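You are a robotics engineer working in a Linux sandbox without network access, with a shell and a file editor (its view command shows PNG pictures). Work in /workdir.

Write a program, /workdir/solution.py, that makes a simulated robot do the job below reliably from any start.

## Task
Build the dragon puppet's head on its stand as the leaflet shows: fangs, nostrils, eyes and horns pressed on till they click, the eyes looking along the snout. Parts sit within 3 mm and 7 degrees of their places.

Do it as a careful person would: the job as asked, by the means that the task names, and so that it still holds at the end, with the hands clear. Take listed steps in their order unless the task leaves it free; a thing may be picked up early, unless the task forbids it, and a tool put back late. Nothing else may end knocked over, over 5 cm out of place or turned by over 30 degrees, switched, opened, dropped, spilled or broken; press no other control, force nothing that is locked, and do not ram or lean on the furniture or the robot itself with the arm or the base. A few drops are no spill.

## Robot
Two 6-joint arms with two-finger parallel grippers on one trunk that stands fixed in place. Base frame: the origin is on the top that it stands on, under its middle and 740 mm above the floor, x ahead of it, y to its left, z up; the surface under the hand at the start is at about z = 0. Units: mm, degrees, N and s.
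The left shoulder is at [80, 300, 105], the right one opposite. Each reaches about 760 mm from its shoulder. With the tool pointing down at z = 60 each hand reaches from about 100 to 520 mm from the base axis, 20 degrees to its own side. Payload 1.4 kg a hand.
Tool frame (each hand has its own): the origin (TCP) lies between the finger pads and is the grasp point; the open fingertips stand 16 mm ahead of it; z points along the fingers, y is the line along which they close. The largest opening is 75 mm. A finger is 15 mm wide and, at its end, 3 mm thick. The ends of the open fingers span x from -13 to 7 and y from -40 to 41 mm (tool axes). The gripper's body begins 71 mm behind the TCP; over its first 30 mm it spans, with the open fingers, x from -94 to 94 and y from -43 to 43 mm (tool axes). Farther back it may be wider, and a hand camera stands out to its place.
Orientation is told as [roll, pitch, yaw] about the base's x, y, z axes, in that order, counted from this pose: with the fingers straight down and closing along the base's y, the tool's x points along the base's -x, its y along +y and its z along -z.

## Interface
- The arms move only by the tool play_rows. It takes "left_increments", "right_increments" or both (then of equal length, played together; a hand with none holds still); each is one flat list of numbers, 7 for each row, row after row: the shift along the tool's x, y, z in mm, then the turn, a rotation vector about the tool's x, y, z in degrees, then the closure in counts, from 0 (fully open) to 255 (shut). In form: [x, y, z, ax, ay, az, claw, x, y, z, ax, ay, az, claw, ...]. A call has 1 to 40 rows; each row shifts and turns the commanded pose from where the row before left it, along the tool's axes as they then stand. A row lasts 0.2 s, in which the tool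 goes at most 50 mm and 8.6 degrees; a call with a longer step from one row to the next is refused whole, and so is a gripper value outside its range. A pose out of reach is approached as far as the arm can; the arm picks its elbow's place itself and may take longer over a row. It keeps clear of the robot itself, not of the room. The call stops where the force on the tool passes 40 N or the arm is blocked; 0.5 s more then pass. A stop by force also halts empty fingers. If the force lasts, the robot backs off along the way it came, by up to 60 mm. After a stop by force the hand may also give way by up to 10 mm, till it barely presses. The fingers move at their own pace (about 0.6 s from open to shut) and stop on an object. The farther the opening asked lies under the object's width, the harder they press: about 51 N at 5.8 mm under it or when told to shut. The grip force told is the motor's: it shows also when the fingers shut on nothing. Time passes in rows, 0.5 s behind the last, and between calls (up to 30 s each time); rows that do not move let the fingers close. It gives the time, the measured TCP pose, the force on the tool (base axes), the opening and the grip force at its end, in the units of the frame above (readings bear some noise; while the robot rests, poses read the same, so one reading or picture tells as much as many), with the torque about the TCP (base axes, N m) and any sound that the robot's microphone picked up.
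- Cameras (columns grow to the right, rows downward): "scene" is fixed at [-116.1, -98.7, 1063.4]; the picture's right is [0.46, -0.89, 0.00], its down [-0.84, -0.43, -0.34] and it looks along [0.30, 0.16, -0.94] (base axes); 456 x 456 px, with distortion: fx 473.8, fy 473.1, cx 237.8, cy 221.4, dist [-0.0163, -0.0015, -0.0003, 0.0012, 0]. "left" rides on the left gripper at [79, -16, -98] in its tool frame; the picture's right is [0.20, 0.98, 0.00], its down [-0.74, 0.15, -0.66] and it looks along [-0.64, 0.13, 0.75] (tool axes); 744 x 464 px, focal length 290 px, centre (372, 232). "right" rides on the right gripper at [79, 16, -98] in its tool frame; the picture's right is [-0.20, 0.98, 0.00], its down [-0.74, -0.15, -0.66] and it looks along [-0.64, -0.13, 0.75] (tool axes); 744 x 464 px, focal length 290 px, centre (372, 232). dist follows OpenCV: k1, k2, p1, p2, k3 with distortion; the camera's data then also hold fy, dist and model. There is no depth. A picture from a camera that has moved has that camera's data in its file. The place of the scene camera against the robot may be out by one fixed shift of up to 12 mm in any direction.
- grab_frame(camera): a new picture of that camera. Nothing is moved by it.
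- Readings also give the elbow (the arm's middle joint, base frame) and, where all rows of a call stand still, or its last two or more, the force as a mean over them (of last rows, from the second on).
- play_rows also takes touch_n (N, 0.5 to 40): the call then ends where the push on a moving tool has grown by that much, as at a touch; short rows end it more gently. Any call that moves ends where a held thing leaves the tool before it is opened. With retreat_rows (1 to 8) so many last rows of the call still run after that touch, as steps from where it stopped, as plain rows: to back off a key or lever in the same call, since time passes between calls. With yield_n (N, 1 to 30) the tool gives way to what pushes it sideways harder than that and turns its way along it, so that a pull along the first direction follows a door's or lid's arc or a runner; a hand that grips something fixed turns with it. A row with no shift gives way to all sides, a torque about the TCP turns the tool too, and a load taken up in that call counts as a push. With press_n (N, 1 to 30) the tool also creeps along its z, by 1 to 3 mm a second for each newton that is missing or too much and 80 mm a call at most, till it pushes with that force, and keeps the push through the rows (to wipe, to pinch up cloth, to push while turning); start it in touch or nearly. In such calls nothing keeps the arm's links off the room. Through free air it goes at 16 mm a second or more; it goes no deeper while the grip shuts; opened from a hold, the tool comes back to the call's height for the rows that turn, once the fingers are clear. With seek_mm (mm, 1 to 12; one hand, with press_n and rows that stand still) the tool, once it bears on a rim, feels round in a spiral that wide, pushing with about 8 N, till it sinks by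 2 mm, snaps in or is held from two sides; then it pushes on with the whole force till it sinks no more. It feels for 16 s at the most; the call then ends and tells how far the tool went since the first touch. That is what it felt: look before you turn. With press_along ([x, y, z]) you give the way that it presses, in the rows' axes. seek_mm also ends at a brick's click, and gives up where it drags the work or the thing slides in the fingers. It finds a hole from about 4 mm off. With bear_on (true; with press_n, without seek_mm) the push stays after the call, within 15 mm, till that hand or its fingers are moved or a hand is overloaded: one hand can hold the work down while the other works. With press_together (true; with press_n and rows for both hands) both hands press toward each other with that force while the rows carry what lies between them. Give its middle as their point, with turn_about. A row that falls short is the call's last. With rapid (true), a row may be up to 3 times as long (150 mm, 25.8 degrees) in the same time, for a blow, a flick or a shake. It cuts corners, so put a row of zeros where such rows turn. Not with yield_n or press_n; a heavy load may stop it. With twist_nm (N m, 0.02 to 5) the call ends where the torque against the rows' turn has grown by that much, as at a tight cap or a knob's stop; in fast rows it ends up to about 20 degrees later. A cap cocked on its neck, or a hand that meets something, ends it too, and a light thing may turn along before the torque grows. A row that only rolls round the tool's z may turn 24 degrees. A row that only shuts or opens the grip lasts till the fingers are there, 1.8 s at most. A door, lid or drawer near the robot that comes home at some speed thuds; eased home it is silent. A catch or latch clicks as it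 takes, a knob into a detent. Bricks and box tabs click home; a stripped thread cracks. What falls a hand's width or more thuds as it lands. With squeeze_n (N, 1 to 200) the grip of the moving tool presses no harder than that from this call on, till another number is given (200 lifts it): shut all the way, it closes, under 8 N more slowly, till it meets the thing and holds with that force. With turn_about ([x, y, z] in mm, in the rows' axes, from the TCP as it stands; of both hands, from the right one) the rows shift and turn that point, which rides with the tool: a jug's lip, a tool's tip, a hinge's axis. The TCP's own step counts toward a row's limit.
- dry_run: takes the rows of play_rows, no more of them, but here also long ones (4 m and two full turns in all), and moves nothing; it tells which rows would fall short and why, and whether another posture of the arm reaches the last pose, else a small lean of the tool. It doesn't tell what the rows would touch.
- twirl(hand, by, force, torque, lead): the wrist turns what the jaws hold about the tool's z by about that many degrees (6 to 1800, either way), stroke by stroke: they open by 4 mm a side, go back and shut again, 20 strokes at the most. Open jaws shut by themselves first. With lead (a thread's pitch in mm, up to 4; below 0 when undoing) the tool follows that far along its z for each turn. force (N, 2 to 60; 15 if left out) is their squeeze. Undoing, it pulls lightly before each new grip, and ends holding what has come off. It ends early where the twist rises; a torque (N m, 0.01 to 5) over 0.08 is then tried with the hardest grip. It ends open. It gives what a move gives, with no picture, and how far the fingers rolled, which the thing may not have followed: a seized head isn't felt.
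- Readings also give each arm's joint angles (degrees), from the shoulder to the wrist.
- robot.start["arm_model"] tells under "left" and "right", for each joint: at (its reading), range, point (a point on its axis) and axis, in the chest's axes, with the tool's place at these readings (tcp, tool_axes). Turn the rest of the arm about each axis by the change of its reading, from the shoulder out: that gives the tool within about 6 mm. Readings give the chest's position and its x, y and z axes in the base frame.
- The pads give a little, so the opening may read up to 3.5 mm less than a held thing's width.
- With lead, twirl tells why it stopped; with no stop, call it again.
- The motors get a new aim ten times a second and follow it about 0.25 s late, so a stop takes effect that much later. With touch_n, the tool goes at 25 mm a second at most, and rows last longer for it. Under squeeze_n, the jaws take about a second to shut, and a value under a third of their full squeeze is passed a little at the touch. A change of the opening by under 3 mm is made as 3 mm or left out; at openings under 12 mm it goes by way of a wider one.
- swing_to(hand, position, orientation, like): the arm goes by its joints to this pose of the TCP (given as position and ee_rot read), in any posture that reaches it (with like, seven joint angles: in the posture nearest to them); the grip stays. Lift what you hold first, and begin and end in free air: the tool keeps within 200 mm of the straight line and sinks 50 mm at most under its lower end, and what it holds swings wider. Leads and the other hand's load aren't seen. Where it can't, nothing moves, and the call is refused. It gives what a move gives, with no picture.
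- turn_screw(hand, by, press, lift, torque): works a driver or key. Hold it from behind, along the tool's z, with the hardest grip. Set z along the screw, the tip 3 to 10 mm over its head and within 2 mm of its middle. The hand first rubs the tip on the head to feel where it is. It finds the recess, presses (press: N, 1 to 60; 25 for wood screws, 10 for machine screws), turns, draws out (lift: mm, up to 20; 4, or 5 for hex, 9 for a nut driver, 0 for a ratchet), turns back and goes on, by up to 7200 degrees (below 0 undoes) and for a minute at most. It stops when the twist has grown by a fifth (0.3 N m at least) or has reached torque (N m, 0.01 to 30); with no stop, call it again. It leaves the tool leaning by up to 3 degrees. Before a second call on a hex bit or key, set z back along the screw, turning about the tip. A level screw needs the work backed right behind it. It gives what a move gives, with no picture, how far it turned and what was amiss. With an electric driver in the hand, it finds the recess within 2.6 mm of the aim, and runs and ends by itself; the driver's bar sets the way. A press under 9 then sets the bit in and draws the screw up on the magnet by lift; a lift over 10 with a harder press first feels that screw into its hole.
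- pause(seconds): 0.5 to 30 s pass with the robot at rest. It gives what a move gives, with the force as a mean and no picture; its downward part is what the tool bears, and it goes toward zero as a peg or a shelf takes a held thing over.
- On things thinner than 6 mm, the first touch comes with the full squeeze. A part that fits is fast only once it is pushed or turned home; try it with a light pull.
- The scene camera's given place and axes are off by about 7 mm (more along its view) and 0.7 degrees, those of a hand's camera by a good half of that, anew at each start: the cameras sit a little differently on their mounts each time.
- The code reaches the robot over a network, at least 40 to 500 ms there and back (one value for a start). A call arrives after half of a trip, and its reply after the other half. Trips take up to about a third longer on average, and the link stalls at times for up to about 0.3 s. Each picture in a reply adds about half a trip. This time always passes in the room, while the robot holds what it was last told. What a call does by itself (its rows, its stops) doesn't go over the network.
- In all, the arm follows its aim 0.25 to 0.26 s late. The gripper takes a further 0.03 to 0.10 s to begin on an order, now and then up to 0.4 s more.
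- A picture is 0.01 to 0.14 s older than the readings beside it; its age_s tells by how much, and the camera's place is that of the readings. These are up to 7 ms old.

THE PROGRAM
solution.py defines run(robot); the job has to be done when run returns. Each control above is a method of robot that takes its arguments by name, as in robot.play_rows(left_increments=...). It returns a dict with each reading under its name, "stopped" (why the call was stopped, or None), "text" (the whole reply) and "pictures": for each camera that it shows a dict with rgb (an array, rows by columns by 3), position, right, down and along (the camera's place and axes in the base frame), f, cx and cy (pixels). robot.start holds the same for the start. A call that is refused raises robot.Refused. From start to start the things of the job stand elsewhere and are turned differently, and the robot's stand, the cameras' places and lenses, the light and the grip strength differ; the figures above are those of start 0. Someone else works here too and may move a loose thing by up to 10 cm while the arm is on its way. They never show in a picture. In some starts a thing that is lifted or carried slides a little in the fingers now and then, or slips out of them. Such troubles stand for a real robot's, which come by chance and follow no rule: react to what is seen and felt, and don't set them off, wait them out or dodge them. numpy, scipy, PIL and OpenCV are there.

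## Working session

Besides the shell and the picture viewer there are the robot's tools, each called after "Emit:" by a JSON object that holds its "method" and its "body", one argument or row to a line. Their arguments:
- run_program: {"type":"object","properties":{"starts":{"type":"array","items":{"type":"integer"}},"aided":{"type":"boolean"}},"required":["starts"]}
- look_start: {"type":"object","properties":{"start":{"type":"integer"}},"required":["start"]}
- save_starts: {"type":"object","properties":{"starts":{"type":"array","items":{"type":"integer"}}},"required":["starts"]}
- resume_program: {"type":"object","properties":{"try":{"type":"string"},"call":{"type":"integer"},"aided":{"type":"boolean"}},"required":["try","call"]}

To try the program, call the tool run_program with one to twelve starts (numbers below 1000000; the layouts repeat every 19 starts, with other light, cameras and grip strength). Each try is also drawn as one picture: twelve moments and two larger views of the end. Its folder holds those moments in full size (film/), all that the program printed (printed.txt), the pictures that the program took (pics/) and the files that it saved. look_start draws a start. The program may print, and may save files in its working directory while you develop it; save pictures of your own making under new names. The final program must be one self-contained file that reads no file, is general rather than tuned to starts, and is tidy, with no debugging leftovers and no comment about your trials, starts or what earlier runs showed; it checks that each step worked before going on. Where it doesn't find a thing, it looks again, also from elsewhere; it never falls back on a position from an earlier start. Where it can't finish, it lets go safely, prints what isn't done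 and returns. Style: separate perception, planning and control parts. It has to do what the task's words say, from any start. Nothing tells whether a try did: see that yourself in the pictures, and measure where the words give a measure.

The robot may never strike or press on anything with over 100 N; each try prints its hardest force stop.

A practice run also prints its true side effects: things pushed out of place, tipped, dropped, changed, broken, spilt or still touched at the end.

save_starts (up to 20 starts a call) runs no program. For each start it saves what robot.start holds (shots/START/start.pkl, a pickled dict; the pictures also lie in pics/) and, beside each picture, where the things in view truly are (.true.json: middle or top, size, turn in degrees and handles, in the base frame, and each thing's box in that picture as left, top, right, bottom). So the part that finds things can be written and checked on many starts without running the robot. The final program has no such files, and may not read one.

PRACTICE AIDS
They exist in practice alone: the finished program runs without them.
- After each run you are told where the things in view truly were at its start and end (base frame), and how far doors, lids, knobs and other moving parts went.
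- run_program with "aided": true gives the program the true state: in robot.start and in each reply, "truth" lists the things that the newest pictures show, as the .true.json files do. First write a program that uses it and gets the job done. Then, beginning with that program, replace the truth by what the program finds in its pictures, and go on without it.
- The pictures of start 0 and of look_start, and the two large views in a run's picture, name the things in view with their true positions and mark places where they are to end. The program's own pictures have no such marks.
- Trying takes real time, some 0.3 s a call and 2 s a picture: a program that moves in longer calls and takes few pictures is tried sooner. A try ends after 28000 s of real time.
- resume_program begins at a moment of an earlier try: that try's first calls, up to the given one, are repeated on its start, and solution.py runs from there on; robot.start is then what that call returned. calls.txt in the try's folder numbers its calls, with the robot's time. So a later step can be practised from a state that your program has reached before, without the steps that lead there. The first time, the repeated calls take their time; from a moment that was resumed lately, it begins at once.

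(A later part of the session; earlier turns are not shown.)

```bash
cd /workdir; cat src/d_fitting.py
```

```text
# ======================================================================
# Perception: fitting outlines to the edges in pictures
# ======================================================================

class Unknown:
    """Numbers to be estimated, with what is believed of them beforehand."""

    def __init__(self, spread, expected=0.0):
        spread = np.asarray(spread, float)
        self.weight = np.diag(spread ** -2.0)
        self.expected = expected + np.zeros(len(spread))
        self.value = self.expected.copy()
        self.covariance = np.diag(spread ** 2.0)

    def hold(self, loosening):
        """Takes the estimate as the belief from now on, less sure by the given spread."""
        self.expected = self.value.copy()
        self.weight = np.linalg.inv(self.covariance + np.diag(np.square(loosening)))


def twists(axes, points):
    """Motion (turn, shift of the origin) for one degree about each axis through its point."""
    return np.radians(np.vstack([axes.T, np.cross(points, axes).T]))


def slides(axes):
    return np.vstack([np.zeros((3, len(axes))), axes.T])


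class Frame:
    """A pose that may ride on a parent, and may be off by an unknown turn about a pivot and a shift."""

    def __init__(self, nominal, error=None, pivot=(0, 0, 0), parent=None):
        self.nominal, self.error, self.parent = nominal, error, parent
        self.pivot = apply(nominal, pivot)

    def local(self):
        if self.error is None:
            return self.nominal
        return shifted(turned_about(self.nominal, turn(self.error.value[:3]), self.pivot), self.error.value[3:])

    def pose(self):
        return self.local() if self.parent is None else self.parent.pose() @ self.local()

    def rates(self):
        """For each unknown, how the frame moves with it."""
        out = [] if self.parent is None else self.parent.rates()
        if self.error is not None:
            above = np.eye(4) if self.parent is None else self.parent.pose()
            axes = above[:3, :3].T
            pivot = apply(above, self.pivot + self.error.value[3:])
            out = out + [(self.error, np.hstack([twists(axes, pivot), slides(axes)]))]
        return out


class ArmErrors:
    """How an arm and its camera truly lie against their readings."""

    def __init__(self, side, mount):
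        self.side, self.mount = side, mount
        self.offsets = Unknown([1.5, 1.5, 1.5, 4.0, 3.0, 6.0])
        self.footing = Unknown([1.0, 1.0, 0.01, 15.0, 15.0, 10.0])
        self.sag = Unknown([0.001, 0.02, 0.02, 0.08, 0.08, 0.001], [0, 0.04, 0.03, 0.25, 0.25, 0])
        self.slack = Unknown([0.05, 0.03, 0.001, 0.07, 0.07, 0.05], [0.11, 0.02, 0, 0.21, 0.2, 0.02])
        self.flange = Unknown([0.7, 0.7, 0.7])
        self.seating = Unknown([0.4, 0.4, 0.4, 3.0, 3.0, 3.0])
        self.ground = Frame(np.eye(4), self.footing, arm_base(side))
        self.unknowns = [self.offsets, self.footing, self.sag, self.slack, self.flange, self.seating]

    def loading(self, joints, headings=0.0):
        """Each joint's load, and to which side of its backlash (-1 to 1) the load or its last move has put it."""
        load = weight_torques(self.side, joints)
        return load, np.tanh(load / 0.25 - headings * np.array([3.0, 1.0, 0.0, 0.2, 0.2, 2.0]))

    def bend(self, load, lean):
        return self.offsets.value + self.sag.value * load + self.slack.value * lean

    def chain(self, true_joints):
        ground = self.ground.pose()
        tool, points, axes = forward(self.side, true_joints)
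        return ground @ tool @ pose(None, self.flange.value), apply(ground, points), axes @ ground[:3, :3].T

    def chain_at(self, joints):
        """Tool poses and joint places for readings of the joints."""
        return self.chain(joints + self.bend(*self.loading(joints)))

    def joints_for(self, tools):
        """The readings at which the tool truly has these poses."""
        true_joints = backward(self.side, inverse(self.ground.pose()) @ tools @ pose(None, -self.flange.value))
        return true_joints - self.bend(*self.loading(true_joints - self.offsets.value))


class ToolFrame:
    """The true pose of a tool at one reading of its joints."""

    def __init__(self, errors, joints, headings, spread=0.08):
        self.errors, self.joints = errors, joints
        self.load, self.lean = errors.loading(joints, headings)
        self.play = Unknown([spread] * 6)
        self.cache = None, None

    def chain(self):
        joints = self.joints + self.errors.bend(self.load, self.lean) + self.play.value
        key = np.r_[joints, self.errors.footing.value, self.errors.flange.value].tobytes()
        if self.cache[0] != key:
            self.cache = key, self.errors.chain(joints)
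        return self.cache[1]

    def pose(self):
        return self.chain()[0]

    def rates(self):
        tool, points, axes = self.chain()
        e, joint = self.errors, twists(axes, points)
        return e.ground.rates() + [(e.offsets, joint), (e.sag, joint * self.load), (e.slack, joint * self.lean),
                                   (e.flange, slides(tool[:3, :3].T)), (self.play, joint)]


class Body:
    """A shape at a place."""

    def __init__(self, kind, shape, frame):
        self.kind, self.shape, self.frame = kind, shape, frame

    def pose(self):
        return self.frame.pose()

    def centre(self):
        return apply(self.pose(), self.shape.centre)


def tint(colour):
    """Redness and blueness against green, and brightness, all as logarithms."""
    log = np.log(colour + 4.0)
    return np.stack([log[..., 0] - log[..., 1], log[..., 2] - log[..., 1], np.log(colour.mean(-1) + 4.0)], -1)


def likeness(tints, paint):
    """How much (0 to 1) tints look like a paint."""
    (red, blue), end, width, darkest, brightest = PAINTS[paint]
    a, b, light = tints[..., 0] - red, tints[..., 1] - blue, tints[..., 2]
    da, db = end[0] - red, end[1] - blue
    share = np.clip((a * da + b * db) / (da * da + db * db), 0, 1)
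    beyond = np.maximum(0, np.maximum(math.log(darkest) - light, light - math.log(brightest + 4)))
    distance = ((a - share * da) ** 2 + (b - share * db) ** 2) / width ** 2 + (beyond / 0.3) ** 2
    return 1 / (1 + distance * distance * distance)


class View:
    """A picture with its camera's frame and the bodies that were there when it was taken."""

    def __init__(self, image, focal, middle, frame, bodies=(), tool=None):
        self.image, self.focal, self.middle = image, focal, np.asarray(middle, float)
        self.frame, self.bodies, self.tool = frame, list(bodies), tool
        self.size = np.array(image.shape[1::-1])

    def eye(self):
        return self.frame.pose()[:3, 3]

    def project(self, points, camera=None):
        """Pixels and depths of points."""
        camera = self.frame.pose() if camera is None else camera
        local = (np.asarray(points, float) - camera[:3, 3]) @ camera[:3, :3]
        return self.focal * local[..., :2] / np.maximum(local[..., 2:], 1.0) + self.middle, local[..., 2]

    def rays(self, pixels):
        flat = (np.asarray(pixels, float) - self.middle) / self.focal
        return unit(np.concatenate([flat, np.ones_like(flat[..., :1])], -1) @ self.frame.pose()[:3, :3].T)

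    def on_level(self, pixels, height):
        """Where the rays through pixels meet a height."""
        rays, eye = self.rays(pixels), self.eye()
        return eye + rays * ((height - eye[2]) / np.minimum(rays[..., 2:], -1e-3))

    def frames(self, pixels, depth, border=4):
        return (depth > 15) & (pixels >= border).all(-1) & (pixels < self.size - 1 - border).all(-1)

    def colours(self, pixels):
        shape = pixels.shape[:-1]
        if not pixels.size:
            return np.zeros(shape + (3,), np.float32)
        maps = pixels.reshape(-1, shape[-1], 2).astype(np.float32)
        return cv2.remap(self.image, maps, None, cv2.INTER_LINEAR, borderMode=cv2.BORDER_REPLICATE).reshape(shape + (3,))


def hidden(eye, points, placed, skip=None, owners=None):
    """Which points cannot be seen from eye; placed lists (shape, pose). A point's own hull is passed over."""
    out = np.zeros(len(points), bool)
    lengths = norm(points - eye)
    rays = (points - eye) / lengths[:, None]

    def near(centre, radius):
        along = np.clip(rays @ (centre - eye), 0, lengths)
        return norm(eye + rays * along[:, None] - centre) < radius

    for index, (shape, frame) in enumerate(placed):
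        close = near(apply(frame, shape.centre), shape.radius) & ~out
        if not close.any():
            continue
        back = inverse(frame)
        local, local_eye = apply(back, points), apply(back, eye)
        for number, hull in enumerate(shape.hulls):
            test = close & ~out
            if len(shape.hulls) > 1:
                test &= near(apply(frame, hull.centre), hull.radius)
            if index == skip:
                test &= owners != number
            if test.any():
                out[test] = hull.blocks(local_eye, local[test])
    return out


class Outline:
    """Points on the visible outline of a body in a view, and the picture's edges next to them."""

    def __init__(self, view, body, placed, spacing=3.0, most=260):
        self.view, self.body = view, body
        camera, frame = view.frame.pose(), body.pose()
        eye = apply(inverse(frame), camera[:3, 3])
        features = body.shape.hulls + body.shape.marks
        pieces = [feature.outline(eye) + (number,) for number, feature in enumerate(features) if feature.paint]
        start, end, inside = (np.vstack([piece[k] for piece in pieces]) for k in range(3))
        owner = np.concatenate([np.full(len(piece[0]), piece[3]) for piece in pieces])
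        sight = (start + end) / 2 - eye
        lengths = view.focal * norm(np.cross(end - start, sight)) / np.maximum((sight * sight).sum(1), 100.0)
        lengths = np.where(lengths > 120, np.sqrt(120 * lengths), lengths)
        total = np.cumsum(lengths)
        step = max(spacing, total[-1] / most) if len(total) else spacing
        along = np.arange(step / 2, total[-1] if len(total) else 0, step)
        edge = np.searchsorted(total, along)
        share = 1 - (total[edge] - along) / lengths[edge]
        start, end, inside, owner = start[edge], end[edge], inside[edge], owner[edge]
        local = start + (end - start) * share[:, None]
        outward = unit(np.cross(end - start, local - eye))
        outward *= np.where(((local - inside) * outward).sum(1) < 0, -1, 1)[:, None]
        points, outward = apply(frame, local), outward @ frame[:3, :3].T
        pixels, depth = view.project(points, camera)
        keep = np.nonzero(view.frames(pixels, depth))[0]
        self.framed = len(keep)
        if len(keep):
            sight = camera[:3, 3] - points[keep]
            lifted = points[keep] + 1.2 * unit(sight)
            aside = outward[keep] * (1.6 * depth[keep] / view.focal)[:, None]
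            own = next((k for k, (shape, other) in enumerate(placed)
                        if shape is body.shape and np.array_equal(other, frame)), None)
            on_mark = (owner[keep] >= len(body.shape.hulls))[:, None]
            covered = hidden(camera[:3, 3], np.vstack([lifted + aside * ~on_mark, lifted - aside * ~on_mark]),
                             placed, own, np.tile(owner[keep], 2))
            keep = keep[~covered.reshape(2, -1).any(0)]
        self.start, self.end, self.share = start[keep], end[keep], share[keep]
        self.local, self.owner, self.pixels = local[keep], owner[keep], pixels[keep]
        self.normals = unit((outward[keep] @ camera[:3, :3])[:, :2])
        self.paints = np.array([feature.paint or "" for feature in features])[self.owner]
        self.offsets, self.trust = np.zeros(len(keep)), np.zeros(len(keep))

    def search(self, width):
        """Finds, across the outline, the likeliest edge that has the body's paint on its inner side."""
        if not len(self.local):
            return self
        grain = 0.5 if width < 7 else 1.0
        steps = np.arange(-math.ceil(width) - 3, math.ceil(width) + 3.01, grain)
        lines = self.pixels[:, None] + self.normals[:, None] * steps[:, None]
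        along = (self.normals @ [[0, 1], [-1, 0]])[:, None] * 0.8
        colour = sum(self.view.colours(lines + k * along) for k in (-1, 0, 1)) / 3
        one, two = int(1 / grain), int(2 / grain)
        change = np.zeros_like(colour)
        change[:, one:-one] = colour[:, 2 * one:] - colour[:, :-2 * one]
        grey = change.mean(-1, keepdims=True)
        strength = np.sqrt(0.7 * grey[..., 0] ** 2 + ((change - grey) ** 2).sum(-1))
        tints, like = tint(colour), np.zeros(strength.shape)
        for paint in set(self.paints):
            like[self.paints == paint] = likeness(tints[self.paints == paint], paint)
        # In the shade, white takes on the tint of the table.
        like[self.paints == "white"] += 0.5 * likeness(tints[self.paints == "white"], "shaded")
        core = slice(two, -two)
        inner = np.minimum(np.maximum(like[:, :-2 * two], like[:, two - one:-two - one] * 0.5), 1)
        outer = np.minimum(like[:, 2 * two:], 1)
        contrast = strength[:, core] / (colour[:, core].mean(-1) + 40)
        peak = ((strength[:, core] >= strength[:, two - 1:-two - 1])
                & (strength[:, core] > strength[:, two + 1:len(steps) - two + 1]))
        quality = peak * inner * (1 - 0.6 * outer) * contrast ** 2 / (contrast ** 2 + 0.1 ** 2)
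        best = (quality * np.exp(-0.5 * (steps[core] / (0.7 * width)) ** 2)).argmax(1)
        rows = np.arange(len(best))
        low, mid, high = (strength[rows, best + two + k * one] for k in (-1, 0, 1))
        self.offsets = steps[best + two] + np.clip(0.5 * (low - high) / np.minimum(low - 2 * mid + high, -1e-6), -0.6, 0.6)
        self.trust = np.where(quality[rows, best] > 0.12, quality[rows, best], 0)
        self.targets = self.pixels + self.normals * self.offsets[:, None]
        return self

    def misfit(self):
        """How far the outline lies beyond the edges (pixels), and how that grows as the body moves."""
        camera = self.view.frame.pose()
        points = apply(self.body.pose(), self.local)
        pixels, depth = self.view.project(points, camera)
        flat = (pixels - self.view.middle) / self.view.focal
        pull = np.c_[self.normals, -(self.normals * flat).sum(1)] * (self.view.focal / np.maximum(depth, 1))[:, None]
        pull = pull @ camera[:3, :3].T
        return ((pixels - self.targets) * self.normals).sum(1), np.c_[np.cross(points, pull), pull]

    def agreeing(self, within=1.2):
        return (self.trust > 0) & (np.abs(self.offsets) < within)


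def outlines(view, bodies, width, **options):
    """The searched outlines of those bodies that show in the view."""
    placed = [(body.shape, body.pose()) for body in view.bodies]
    camera, out = view.frame.pose(), []
    for body in bodies:
        if body not in view.bodies:
            continue
        local = apply(inverse(camera), body.centre())
        if (np.abs(local[:2]) - 1.6 * body.shape.radius < local[2] * view.size / view.focal * 0.55).all():
            outline = Outline(view, body, placed, **options)
            if len(outline.local):
                out.append(outline.search(width))
    return out


class Equations:
    """Normal equations of a least-squares step in some unknowns."""

    def __init__(self, unknowns):
        self.unknowns = list({id(unknown): unknown for unknown in unknowns}.values())
        ends = np.cumsum([0] + [len(unknown.value) for unknown in self.unknowns])
        self.slots = {id(u): slice(a, b) for u, a, b in zip(self.unknowns, ends, ends[1:])}
        self.matrix, self.gradient = np.zeros((ends[-1], ends[-1])), np.zeros(ends[-1])
        for unknown in self.unknowns:
            slot = self.slots[id(unknown)]
            self.matrix[slot, slot] = unknown.weight
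            self.gradient[slot] = unknown.weight @ (unknown.value - unknown.expected)

    def motion(self, frame):
        out = np.zeros((6, len(self.gradient)))
        for unknown, rate in frame.rates():
            if id(unknown) in self.slots:
                out[:, self.slots[id(unknown)]] += rate
        return out

    def add(self, misfit, rows, weights, motion):
        used = np.nonzero(np.abs(motion).max(0) > 1e-9)[0]
        motion, weighted = motion[:, used], rows.T * weights
        self.matrix[np.ix_(used, used)] += motion.T @ (weighted @ rows) @ motion
        self.gradient[used] += motion.T @ (weighted @ misfit)

    def solve(self):
        covariance = np.linalg.inv(self.matrix)
        step = -covariance @ self.gradient
        for unknown in self.unknowns:
            slot = self.slots[id(unknown)]
            unknown.value = unknown.value + step[slot]
            unknown.covariance = covariance[slot, slot]


def edge_weights(outline, misfit, scale):
    """Weights of an outline's edges. Their errors are alike, so many count for less than their number."""
    weights = outline.trust / (1 + (misfit / scale) ** 2) ** 2
    return weights / (0.35 ** 2 + 0.1 * scale ** 2) / (1 + weights.sum() / 60)


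def adjust(views, bodies, unknowns, widths=(6, 4, 2.5, 2), **options):
    """Moves the unknowns till the outlines of the bodies lie on the edges of the views."""
    found = []
    for width in widths:
        found = [outline for view in views for outline in outlines(view, bodies, width, **options)]
        for scale in (width, 0.6 * width, 0.4 * width):
            equations = Equations(unknowns)
            cameras = {id(view): equations.motion(view.frame) for view in views}
            for outline in found:
                misfit, rows = outline.misfit()
                motion = equations.motion(outline.body.frame) - cameras[id(outline.view)]
                equations.add(misfit, rows, edge_weights(outline, misfit, scale), motion)
            equations.solve()
    for outline in found:
        outline.offsets = -outline.misfit()[0]
    return found


def agreement(found):
    """The share of the outlines that lies on edges of the right paint."""
    return sum((o.trust * o.agreeing()).sum() for o in found) / (2 + sum(len(o.trust) for o in found))
```

```bash
cd /workdir; cat src/d_search.py src/e_world.py
```

```text
# ======================================================================
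# Perception: finding things by their paint
# ======================================================================

def grid(*ranges):
    return np.stack(np.meshgrid(*ranges, indexing="ij"), -1)


def covered(view, bodies, margin=2):
    """The pixels that the bodies cover."""
    mask, back = np.zeros(view.image.shape[:2], np.uint8), inverse(view.frame.pose())
    for body in bodies:
        local = back @ body.pose()
        for hull in body.shape.hulls:
            start, end = (apply(local, points) for points in hull.ends)
            cut = (start[:, 2] > 12) != (end[:, 2] > 12)
            share = (12 - start[cut, 2:]) / (end[cut, 2:] - start[cut, 2:])
            points = np.vstack([start[start[:, 2] > 12], end[end[:, 2] > 12], start[cut] + share * (end - start)[cut]])
            if len(points) > 2:
                pixels = np.clip(view.focal * points[:, :2] / points[:, 2:] + view.middle, -3e4, 3e4)
                cv2.fillConvexPoly(mask, cv2.convexHull(pixels.round().astype(np.int32)), 1)
    return cv2.dilate(mask, np.ones((2 * margin + 1,) * 2, np.uint8)) > 0


class Witnesses:
    """Views that are asked which paint lies at a point. They say nothing where a known body is in the way."""

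    def __init__(self, views, ground=()):
        self.views = views
        self.masks = [covered(view, [body for body in view.bodies if body not in ground]) for view in views]

    def add(self, body):
        for view, mask in zip(self.views, self.masks):
            view.bodies.append(body)
            mask |= covered(view, [body])

    def tints(self, points):
        """For each view: which of the points it shows, their tints and the weight of its word."""
        for view, mask in zip(self.views, self.masks):
            pixels, depth = view.project(points)
            shown = np.nonzero(view.frames(pixels, depth, 1) & (depth < 650))[0]
            columns, rows = pixels[shown].round().astype(int).T
            free = ~mask[rows, columns]
            yield shown[free], tint(view.image[rows[free], columns[free]]), np.minimum(300 / depth[shown[free]], 1.5)

    def painted(self, points, paints):
        """How sure it is (0 to 1) that each point lies in something of these paints."""
        flat = points.reshape(-1, 3)
        total, count = np.full(len(flat), 0.7 * math.log(0.3)), np.full(len(flat), 0.7)
        for shown, tints, weight in self.tints(flat):
            like = np.max([likeness(tints, paint) for paint in paints], 0)
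            total[shown] += weight * np.log(0.15 + 0.85 * like)
            count[shown] += weight
        return np.exp(total / count).reshape(points.shape[:-1])


@functools.cache
def probes(kind):
    """The size of the cells in which a kind is looked for, points in its bulk, and points just beside it."""
    shape, paints = SHAPES[kind], LOOKS[kind].paints
    cell = float(np.clip(shape.radius / 20, 1.5, 5.0))
    hulls = [hull for hull in shape.hulls if hull.paint in paints] or shape.hulls
    skin = np.vstack([hull.skin(1.2 * cell) for hull in hulls])
    inside = np.vstack([hull.inside + (hull.skin(2 * cell) - hull.inside) * np.maximum(0, 1 - 0.8 * cell / hull.half)
                        for hull in hulls])
    around = np.vstack([skin + 1.7 * cell * unit(RANDOM.normal(size=skin.shape)) for _ in range(8)])
    around = RANDOM.permutation(around[shape.outside(around) > 1.1 * cell])[:500]
    beside = [around[(around @ up > (shape.points @ up).min()) & (shape.outside(around - 2.2 * cell * up) > 0.3 * cell)][:80]
              for up in LOOKS[kind].ups]
    return cell, RANDOM.permutation(inside)[:110], beside


def sightings(witnesses, kind, cells, ground):
    """Places among cells (a level grid) that show the kind's paint, the likeliest first."""
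    floor = cells + ground(cells)[..., None] * Z
    sure = np.max([witnesses.painted(floor + height * Z, LOOKS[kind].paints) for height in LOOKS[kind].levels], 0)
    shape, spacing = SHAPES[kind], norm(cells[1, 0] - cells[0, 0])
    sure = cv2.GaussianBlur(sure, (0, 0), max(0.4, (shape.high - shape.low).min() / 5 / spacing))
    places = []
    while sure.max() > 0.38 and len(places) < 12:
        place = peak = floor[np.unravel_index(sure.argmax(), sure.shape)]
        for _ in range(3):
            weight = np.maximum(sure - 0.36, 0) * (norm((floor - place)[..., :2]) < shape.radius + 3)
            place = (floor * weight[..., None]).sum((0, 1)) / weight.sum()
        places.append(place)
        sure[np.minimum(*(norm((floor - point)[..., :2]) for point in (place, peak))) < 0.8 * shape.radius + 7] = 0
    return places


def guesses(witnesses, kind, place, ground, reach):
    """The poses within reach of a place at which the kind fills its paint best."""
    shape, (paints, ups, lifts, _) = SHAPES[kind], LOOKS[kind]
    cell, inside, beside = probes(kind)
    half = shape.radius + reach + 3 * cell
    across = np.arange(-half, half + cell, cell)
    origin = np.array([place[0] - half, place[1] - half, -2 * cell])
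    tall = max(np.ptp(shape.points @ up) for up in ups) + max(lifts) + place[2] + 14 + 5 * cell
    sure = witnesses.painted(grid(across + place[0], across + place[1], np.arange(0, tall, cell) + origin[2]), paints)
    steps = np.arange(-7, 8) * math.ceil(reach / cell / 7)
    steps = grid(steps, steps, [0]).reshape(-1, 3)
    centres = np.r_[place[:2], 0] + steps[norm(steps) * cell <= reach] * cell
    yaws = turns_about(Z, np.arange(0, 360, float(np.clip(100 * cell / shape.radius, 5, 15))))
    strides = np.array(sure.strides) // sure.itemsize
    options = []
    for (number, up), lift in itertools.product(enumerate(ups), lifts):
        rotations = yaws @ turn_onto(up, Z)
        middles = centres + (ground(centres) + lift + shape.centre @ up - (shape.points @ up).min())[:, None] * Z
        base = ((middles - origin) / cell).round().astype(int) @ strides
        offsets = [((points - shape.centre) @ rotations.transpose(0, 2, 1) / cell).round().astype(int) @ strides
                   for points in (inside, beside[number])]
        filled, spilt = (sure.take(offset[:, None] + base[:, None], mode="clip").mean(-1) for offset in offsets)
        score = np.where(filled > 0.4, filled - 0.7 * spilt, 0)
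        for index in np.nonzero(score.max(1) > 0)[0]:
            middle = middles[score[index].argmax()]
            options.append((score[index].max(), number, pose(rotations[index], middle - rotations[index] @ shape.centre)))
    options.sort(key=lambda option: -option[0])
    chosen = []
    for score, number, frame in options:
        if score < 0.55 * options[0][0] or len(chosen) == 7:
            break
        rivals = [other for same, other in chosen if same == number or len(ups) > 5]
        if sum(same == number for same, _ in chosen) < 2 and all(unlikeness(kind, frame, other) > 0.25 for other in rivals):
            chosen.append((number, frame))
    return [frame for _, frame in chosen]


def unlikeness(kind, a, b):
    """How far apart two poses of a kind are, in its own radii, leaving out turns that change nothing."""
    shape = SHAPES[kind]
    ends = shape.centre + shape.radius * (np.array([Z, -Z]) if kind in TURNED else np.eye(3))
    return min(norm(apply(a, ends) - apply(b @ same, ends)).max() for same in sameness(kind)) / shape.radius


def loose_body(kind, frame, turns=10.0, shift=8.0):
    return Body(kind, SHAPES[kind], Frame(frame, Unknown([turns] * 3 + [shift] * 3), SHAPES[kind].centre))


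def try_fit(views, body, widths=(6, 4, 2.5)):
    """Fits a body that the views do not know yet, and tells how well it then agrees with them."""
    for view in views:
        view.bodies.append(body)
    found = adjust(views, [body], [body.frame.error], widths, most=120)
    for view in views:
        view.bodies.remove(body)
    return agreement(found)


def nearest_views(witnesses, point, count):
    """The views that show a point best."""
    shown = [(-weight[0], index) for index, (seen, _, weight) in enumerate(witnesses.tints(point[None])) if len(seen)]
    return [witnesses.views[index] for _, index in sorted(shown)[:count]]


def turn_gaze(views, body):
    """Spins an eye about its neck till its iris lies where the views show one."""
    ring = apply(pose(turn_onto(Z, GAZE), EYE_MIDDLE), level(circle(5.5, count=12), 10.5))
    spun = body.pose() @ poses(turns_about(Z, np.arange(0, 360, 8.0)), np.zeros(3))
    points = ring @ spun[:, :3, :3].transpose(0, 2, 1) + spun[:, None, :3, 3]
    score = np.zeros(len(spun))
    for view in views:
        pixels, depth = view.project(points)
        facing = (unit(points - apply(body.pose(), EYE_MIDDLE)) * unit(view.eye() - points)).sum(-1) > 0.25
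        tints = tint(view.colours(pixels))
        score += ((likeness(tints, "iris") - 0.5 * likeness(tints, "white")) * facing * view.frames(pixels, depth)).sum(1)
    return loose_body("eye", spun[score.argmax()])


def recognise(witnesses, kind, place, ground, reach):
    """The body of this kind that suits the pictures best near a place, or None. Its merit is 0 to 1."""
    first = max(6.0, 2.4 * probes(kind)[0])
    options = []
    for frame in guesses(witnesses, kind, place, ground, reach):
        body = loose_body(kind, frame)
        views = nearest_views(witnesses, body.centre(), 7)
        if kind == "eye":
            body = turn_gaze(views, body)
        body.merit = try_fit(views, body, np.geomspace(first, 2.5, 3 + (first > 8))) + 0.03 * (body.pose()[2, 2] > 0.9)
        options.append(body)
    return max(options, key=lambda body: body.merit, default=None)


def discover(witnesses, wanted, cells, ground):
    """Bodies among the cells, up to the wanted number of each of some look-alike kinds. The witnesses learn them."""
    options = [recognise(witnesses, kind, place, ground, 6 + 0.5 * SHAPES[kind].radius)
               for kind in wanted if wanted[kind]
               for place in sightings(witnesses, kind, cells, ground)[:sum(wanted.values()) + 3]]
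    bodies = []
    for body in sorted(filter(None, options), key=lambda body: -body.merit):
        apart = all(other.shape.outside(apply(inverse(other.pose()) @ body.pose(), probes(body.kind)[1])).min() > -0.5
                    for other in bodies)
        if body.merit > 0.28 and apart and sum(other.kind == body.kind for other in bodies) < wanted[body.kind]:
            bodies.append(body)
            witnesses.add(body)
    return bodies


def find_leaflet(views, mat):
    """The leaflet, which leans somewhere behind the mat, or None."""
    options = []
    for x, y in itertools.product((35, 90), (0, -70, 70, -140, 140)):
        body = loose_body("leaflet", mat @ pose(None, [MAT_HALF[0] + x, y, -MAT_TOP]))
        body.frame.error = Unknown([0.01, 2, 6, 40, 60, 1])
        body.merit = try_fit(views, body, (30, 18, 10, 5, 3))
        options.append(body)
        if body.merit > 0.4:
            break
    return max((body for body in options if body.merit > 0.25), key=lambda body: body.merit, default=None)


def wooden_blocks(witnesses, cells):
    """Boxes round whatever wood stands on the cells (a level grid) and is not a known body."""
    heights = np.arange(3.0, 46.0, 3.0)
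    wood = witnesses.painted(cells[:, :, None] + heights[:, None] * Z, ("wood",)) > 0.55
    tops = np.where(wood[..., :2].any(-1), 3.0 + 3.0 * wood.sum(-1), 0)
    count, labels = cv2.connectedComponents(cv2.dilate((tops > 0).astype(np.uint8), np.ones((3, 3), np.uint8)))
    boxes = []
    for label in range(1, count):
        inside = (labels == label) & (tops > 0)
        if inside.sum() > 3 and np.percentile(tops[inside], 75) > 7:
            centre, size, yaw = cv2.minAreaRect(cells[inside][:, :2].astype(np.float32))
            x, y = np.array(size) / 2 + 2.5
            shape = Shape([Hull(block(-x, x, -y, y, 0, np.percentile(tops[inside], 75) + 2))])
            boxes.append(Body("block", shape, Frame(pose(turn(yaw * Z), [*centre, cells[0, 0, 2]]))))
    return boxes


# ======================================================================
# Perception: what is known of the workplace
# ======================================================================

def camera_pose(picture):
    u, _, v = np.linalg.svd(np.stack([picture["right"], picture["down"], picture["along"]], 1))
    return pose(u @ v, picture["position"])


def read_pose(reply, side):
    rotation = Rotation.from_euler("xyz", reply[side + "_ee_rot"], degrees=True).as_matrix()
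    return pose(rotation @ TOOL_DOWN, reply[side + "_position"])


def fixed(kind, shape, frame):
    return Body(kind, shape, Frame(frame))


def hand_bodies(tool, opening):
    return ([Body("finger", FINGERS[s], Frame(pose(None, s * opening / 2 * Y), parent=tool)) for s in (1, -1)]
            + [Body("arm", PALM, Frame(np.eye(4), parent=tool))])


def link_bodies(tool):
    points = tool.chain()[1]
    return [fixed("arm", shape, pose(turn_onto(Z, end - start), start))
            for shape, start, end in zip(LINKS, points[1:4], points[2:5])]


def arm_bodies(tool, opening):
    camera = Body("arm", CAMERA_BOX[tool.errors.side], Frame(np.eye(4), parent=tool))
    return hand_bodies(tool, opening) + link_bodies(tool) + [camera]


def middle_tint(paint):
    return np.mean(PAINTS[paint][:2], 0)


def gains_against(cast):
    gains = np.exp([-cast[0], 0, -cast[1]]).astype(np.float32)
    return gains / gains.mean()


def find_mat(view):
    """The mat's pose from a picture that shows most of it."""
    def painted(points, paint):
        pixels, depth = view.project(points)
        return likeness(tint(view.colours(pixels)), paint) * view.frames(pixels, depth)

    cell = 4.0
    flat = grid(np.arange(0, 760, cell), np.arange(-800, 800, cell), [MAT_TOP])[:, :, 0]
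    pixels, depth = view.project(flat)
    tints = tint(view.colours(pixels))[view.frames(pixels, depth)]
    blueness = np.where(tints[:, 2] > 3.3, tints[:, 1] - tints[:, 0], -1)
    view.image *= gains_against(np.median(tints[blueness >= np.percentile(blueness, 88)], 0)[:2] - middle_tint("blue"))
    blue = cv2.morphologyEx((painted(flat, "blue") > 0.5).astype(np.uint8), cv2.MORPH_OPEN, np.ones((9, 9)))
    if blue.sum() * cell ** 2 < 1.2 * MAT_HALF.prod():
        raise Trouble("the mat is not in sight")
    middle, best = flat[blue > 0].mean(0), []
    for yaw in range(-30, 31, 2):
        points = middle + (flat - [380, 0, MAT_TOP]) @ turn(yaw * Z).T
        fit = cv2.blur(painted(points, "blue") - 0.5 * painted(points, "wood") - 0.05,
                       tuple(int(2 * half / cell) for half in MAT_HALF[::-1]))
        best.append((fit.max(), yaw, points[np.unravel_index(fit.argmax(), fit.shape)]))
    _, yaw, centre = max(best, key=lambda option: option[0])
    mat = Body("mat", SHAPES["mat"], Frame(pose(turn(yaw * Z), centre), Unknown([0.01, 0.01, 3, 20, 20, 0.01])))
    view.bodies = [mat]
    adjust([view], [mat], [mat.frame.error], (8, 5, 3))
    mat.frame = Frame(mat.pose(), Unknown([0.001, 0.001, 0.6, 8, 8, 0.001]))
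    return mat


class World:
    """The things on the table and the arms' errors, as far as the pictures have told."""

    def __init__(self, start):
        self.errors = {side: ArmErrors(side, inverse(read_pose(start, side)) @ camera_pose(start["pictures"][side]))
                       for side in SIDES}
        self.gains = {camera: np.ones(3, np.float32) for camera in SIDES + ("scene",)}
        self.furniture = [fixed("table", SHAPES["table"], np.eye(4)), fixed("arm", MAST, np.eye(4))]
        self.pedestals = {side: fixed("arm", PEDESTAL, pose(None, arm_base(side) * [1, 1, 0])) for side in SIDES}
        self.mat = self.stand = None
        self.landmarks, self.walls, self.blocks, self.unexplored, self.loose, self.built = [], [], [], [], [], []
        self.held = {side: None for side in SIDES}

    def things(self):
        return self.furniture + self.landmarks + self.loose + self.built

    def ground(self, points):
        """The height of what things lie on at these points."""
        height = np.zeros(points.shape[:-1])
        for body in self.landmarks:
            if body.kind in ("mat", "rack"):
                local = apply(inverse(body.pose()), points)
                height[(np.abs(local[..., :2]) < body.shape.high[:2]).all(-1)] = MAT_TOP + max(body.shape.high[2], 0)
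        return height

    def tool(self, arm):
        return ToolFrame(self.errors[arm.side], arm.joints, arm.headings)

    def space(self, side, other=None, without=()):
        """What an arm has to keep clear of, the other arm too if that is given."""
        bodies = self.things() + self.walls + self.blocks + self.unexplored + [self.pedestals[OTHER[side]]]
        if other is not None:
            tool = self.tool(other)
            bodies += arm_bodies(tool, other.opening) + self.loads(other.side, tool)
        return Space(self.errors[side], [body for body in bodies if body not in without])

    def loads(self, side, tool):
        return [self.held[side].body(tool)] if self.held[side] else []

    def base(self, seat):
        return next(body for body in self.landmarks + self.built if body.kind == seat.base)

    def seat_pose(self, seat):
        return self.base(seat).pose() @ seat.pose

    def free_spots(self, body, side):
        """Some spots on the mat with room round them, at an easy reach for an arm."""
        spots = self.on_mat(15, body.shape.radius * 0.6 + 25).reshape(-1, 3)
        others = [thing for thing in self.things() + self.blocks if thing is not body and thing.kind not in ("table", "mat")]
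        room = Space(None, others).distances(spots + 6 * Z, 200.0) - body.shape.radius * 0.6
        reach = norm((spots - arm_base(side))[:, :2])
        score = np.minimum(room, 70) - 0.15 * np.abs(reach - 340) + RANDOM.uniform(0, 20, len(spots))
        return spots[np.argsort(-np.where(room > 15, score, -np.inf))[:min(12, (room > 15).sum())]]

    def image(self, camera, picture):
        return cv2.GaussianBlur(picture["rgb"].astype(np.float32), (0, 0), 0.6) * self.gains[camera]

    def scene_view(self, picture):
        lens = np.array([[picture["f"], 0, picture["cx"]], [0, picture["f"], picture["cy"]], [0, 0, 1]])
        image = cv2.undistort(self.image("scene", picture), lens, np.asarray(picture.get("dist", np.zeros(5))))
        return View(image, picture["f"], lens[:2, 2] - 0.5, Frame(camera_pose(picture)))

    def hand_view(self, picture, arm, other):
        errors, tool = self.errors[arm.side], self.tool(arm)
        view = View(self.image(arm.side, picture), picture["f"], (picture["cx"] - 0.5, picture["cy"] - 0.5),
                    Frame(errors.mount, errors.seating, parent=tool), tool=tool)
        view.hand = hand_bodies(tool, arm.opening)
        view.robot = (view.hand + link_bodies(tool)[:2] + arm_bodies(self.tool(other), other.opening)
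                      + list(self.pedestals.values()))
        view.bodies = self.things() + view.robot
        return view

    def cells(self, x0, x1, y0, y1, spacing):
        """A level grid over a part of the table, told from the mat's middle."""
        return apply(self.mat.pose(), grid(np.arange(x0, x1, spacing), np.arange(y0, y1, spacing), [0.0])[:, :, 0])

    def on_mat(self, spacing, border=0.0):
        x, y = MAT_HALF - border
        return self.cells(-x, x, -y, y, spacing)

    def on_table(self, spacing):
        return self.cells(TABLE_BEYOND[0], MAT_HALF[0] + 110, TABLE_BEYOND[2] + 20, TABLE_BEYOND[3] - 20, spacing) * [1, 1, 0]

    def witnesses(self, views, without=()):
        for view in views:
            view.bodies = [body for body in self.things() + view.robot if body not in without]
        return Witnesses(views, [body for body in self.things() if body.kind in ("table", "mat", "rack")])

    def place_mat(self, picture):
        """Finds the mat. Till the hands' cameras have seen more, all round it counts as taken."""
        self.mat = find_mat(self.scene_view(picture))
        self.landmarks = [self.mat]
        x0, x1, y0, y1 = TABLE_BEYOND
        walls = [block(x1, x1 + 200, y0, y1, -50, 1200), block(x0, x1, y1, y1 + 200, -50, 1200),
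                 block(x0, x1, y0 - 200, y0, -50, 1200)]
        self.walls = [Body("wall", Shape([Hull(points) for points in walls]), self.mat.frame)]
        board = pose(turn(25 * Y), [MAT_HALF[0] + 10, 0, -MAT_TOP])
        self.unexplored = [fixed("unknown", Shape([Hull(block(x0 + 70, x1, y0, y1, 0, 90))]), self.mat.pose()),
                           fixed("unknown", Shape([Hull(block(0, 200, y0, y1, 0, 600))]), self.mat.pose() @ board)]

    def balance(self, views):
        """Takes out each camera's colour cast, going by the mat and the table."""
        for side in SIDES:
            witnesses = self.witnesses([view for view in views if view.tool.errors.side == side])
            bare = self.cells(-270, -180, -400, 400, 15) * [1, 1, 0]
            casts = [np.median(np.vstack([tints for _, tints, _ in witnesses.tints(cells.reshape(-1, 3))]), 0)[:2]
                     - middle_tint(paint) for cells, paint in ((self.on_mat(15, 35), "blue"), (bare, "wood"))]
            gains = gains_against(np.mean(casts, 0))
            self.gains[side] = self.gains[side] * gains
            for view in witnesses.views:
                view.image *= gains

    def calibrate(self, views, bodies, widths):
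        """Fits the arms' errors and the bodies' places together."""
        fingers = [body for view in views for body in view.hand[:2]]
        unknowns = [unknown for errors in self.errors.values() for unknown in errors.unknowns]
        unknowns += [body.frame.error for body in bodies] + [view.tool.play for view in views]
        return agreement(adjust(views, bodies + fingers, unknowns, widths, most=160))

    def missing(self):
        """How many parts of each kind are not accounted for."""
        known = self.loose + self.built + [grip for grip in self.held.values() if grip]
        return COUNTS - collections.Counter(part.kind for part in known)

    def search(self, views, cells):
        """Looks among the cells for the parts that are not accounted for."""
        witnesses, missing = self.witnesses(views), self.missing()
        for kinds in LOOK_ALIKES:
            self.loose += discover(witnesses, {kind: missing[kind] for kind in kinds}, cells, self.ground)

    def take_in(self, views):
        """Learns the arms' errors and what stands on the table from views all over it."""
        arms = self.errors.values()
        self.balance(views)
        adjust(views, [body for view in views for body in view.hand[:2]], [e.seating for e in arms], (12, 6, 3))
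        adjust(views, [self.mat], [u for e in arms for u in (e.offsets, e.footing)] + [self.mat.frame.error],
               (45, 30, 20, 12, 8, 5), most=120)
        if self.calibrate(views, [self.mat], (4, 2.5)) < 0.3:
            raise Trouble("the hands' pictures do not agree with the mat")
        self.landmarks, self.loose = [self.mat], []
        leaflet = find_leaflet(self.witnesses(views).views, self.mat.pose())
        self.landmarks += [leaflet] if leaflet else []
        for kind in ("stand", "rack"):
            self.landmarks += discover(self.witnesses(views), {kind: 1}, self.on_mat(8) * [1, 1, 0], self.ground)
        self.stand = next((body for body in self.landmarks if body.kind == "stand"), None)
        if self.stand is None:
            raise Trouble("the stand is not in sight")
        if self.stand.pose()[1, 0] < 0:
            self.stand.frame = loose_body("stand", self.stand.pose() @ pose(turn(180 * Z))).frame
        self.search(views, self.on_table(5))
        sharp = [body for body in self.loose if body.merit > 0.45]
        self.calibrate(views, [self.mat, self.stand] + sharp, (3, 2))
        self.blocks = wooden_blocks(Witnesses(views, self.furniture[:1] + [self.mat]), self.on_mat(3, 5))
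        self.unexplored = [] if leaflet else self.unexplored[1:]
```

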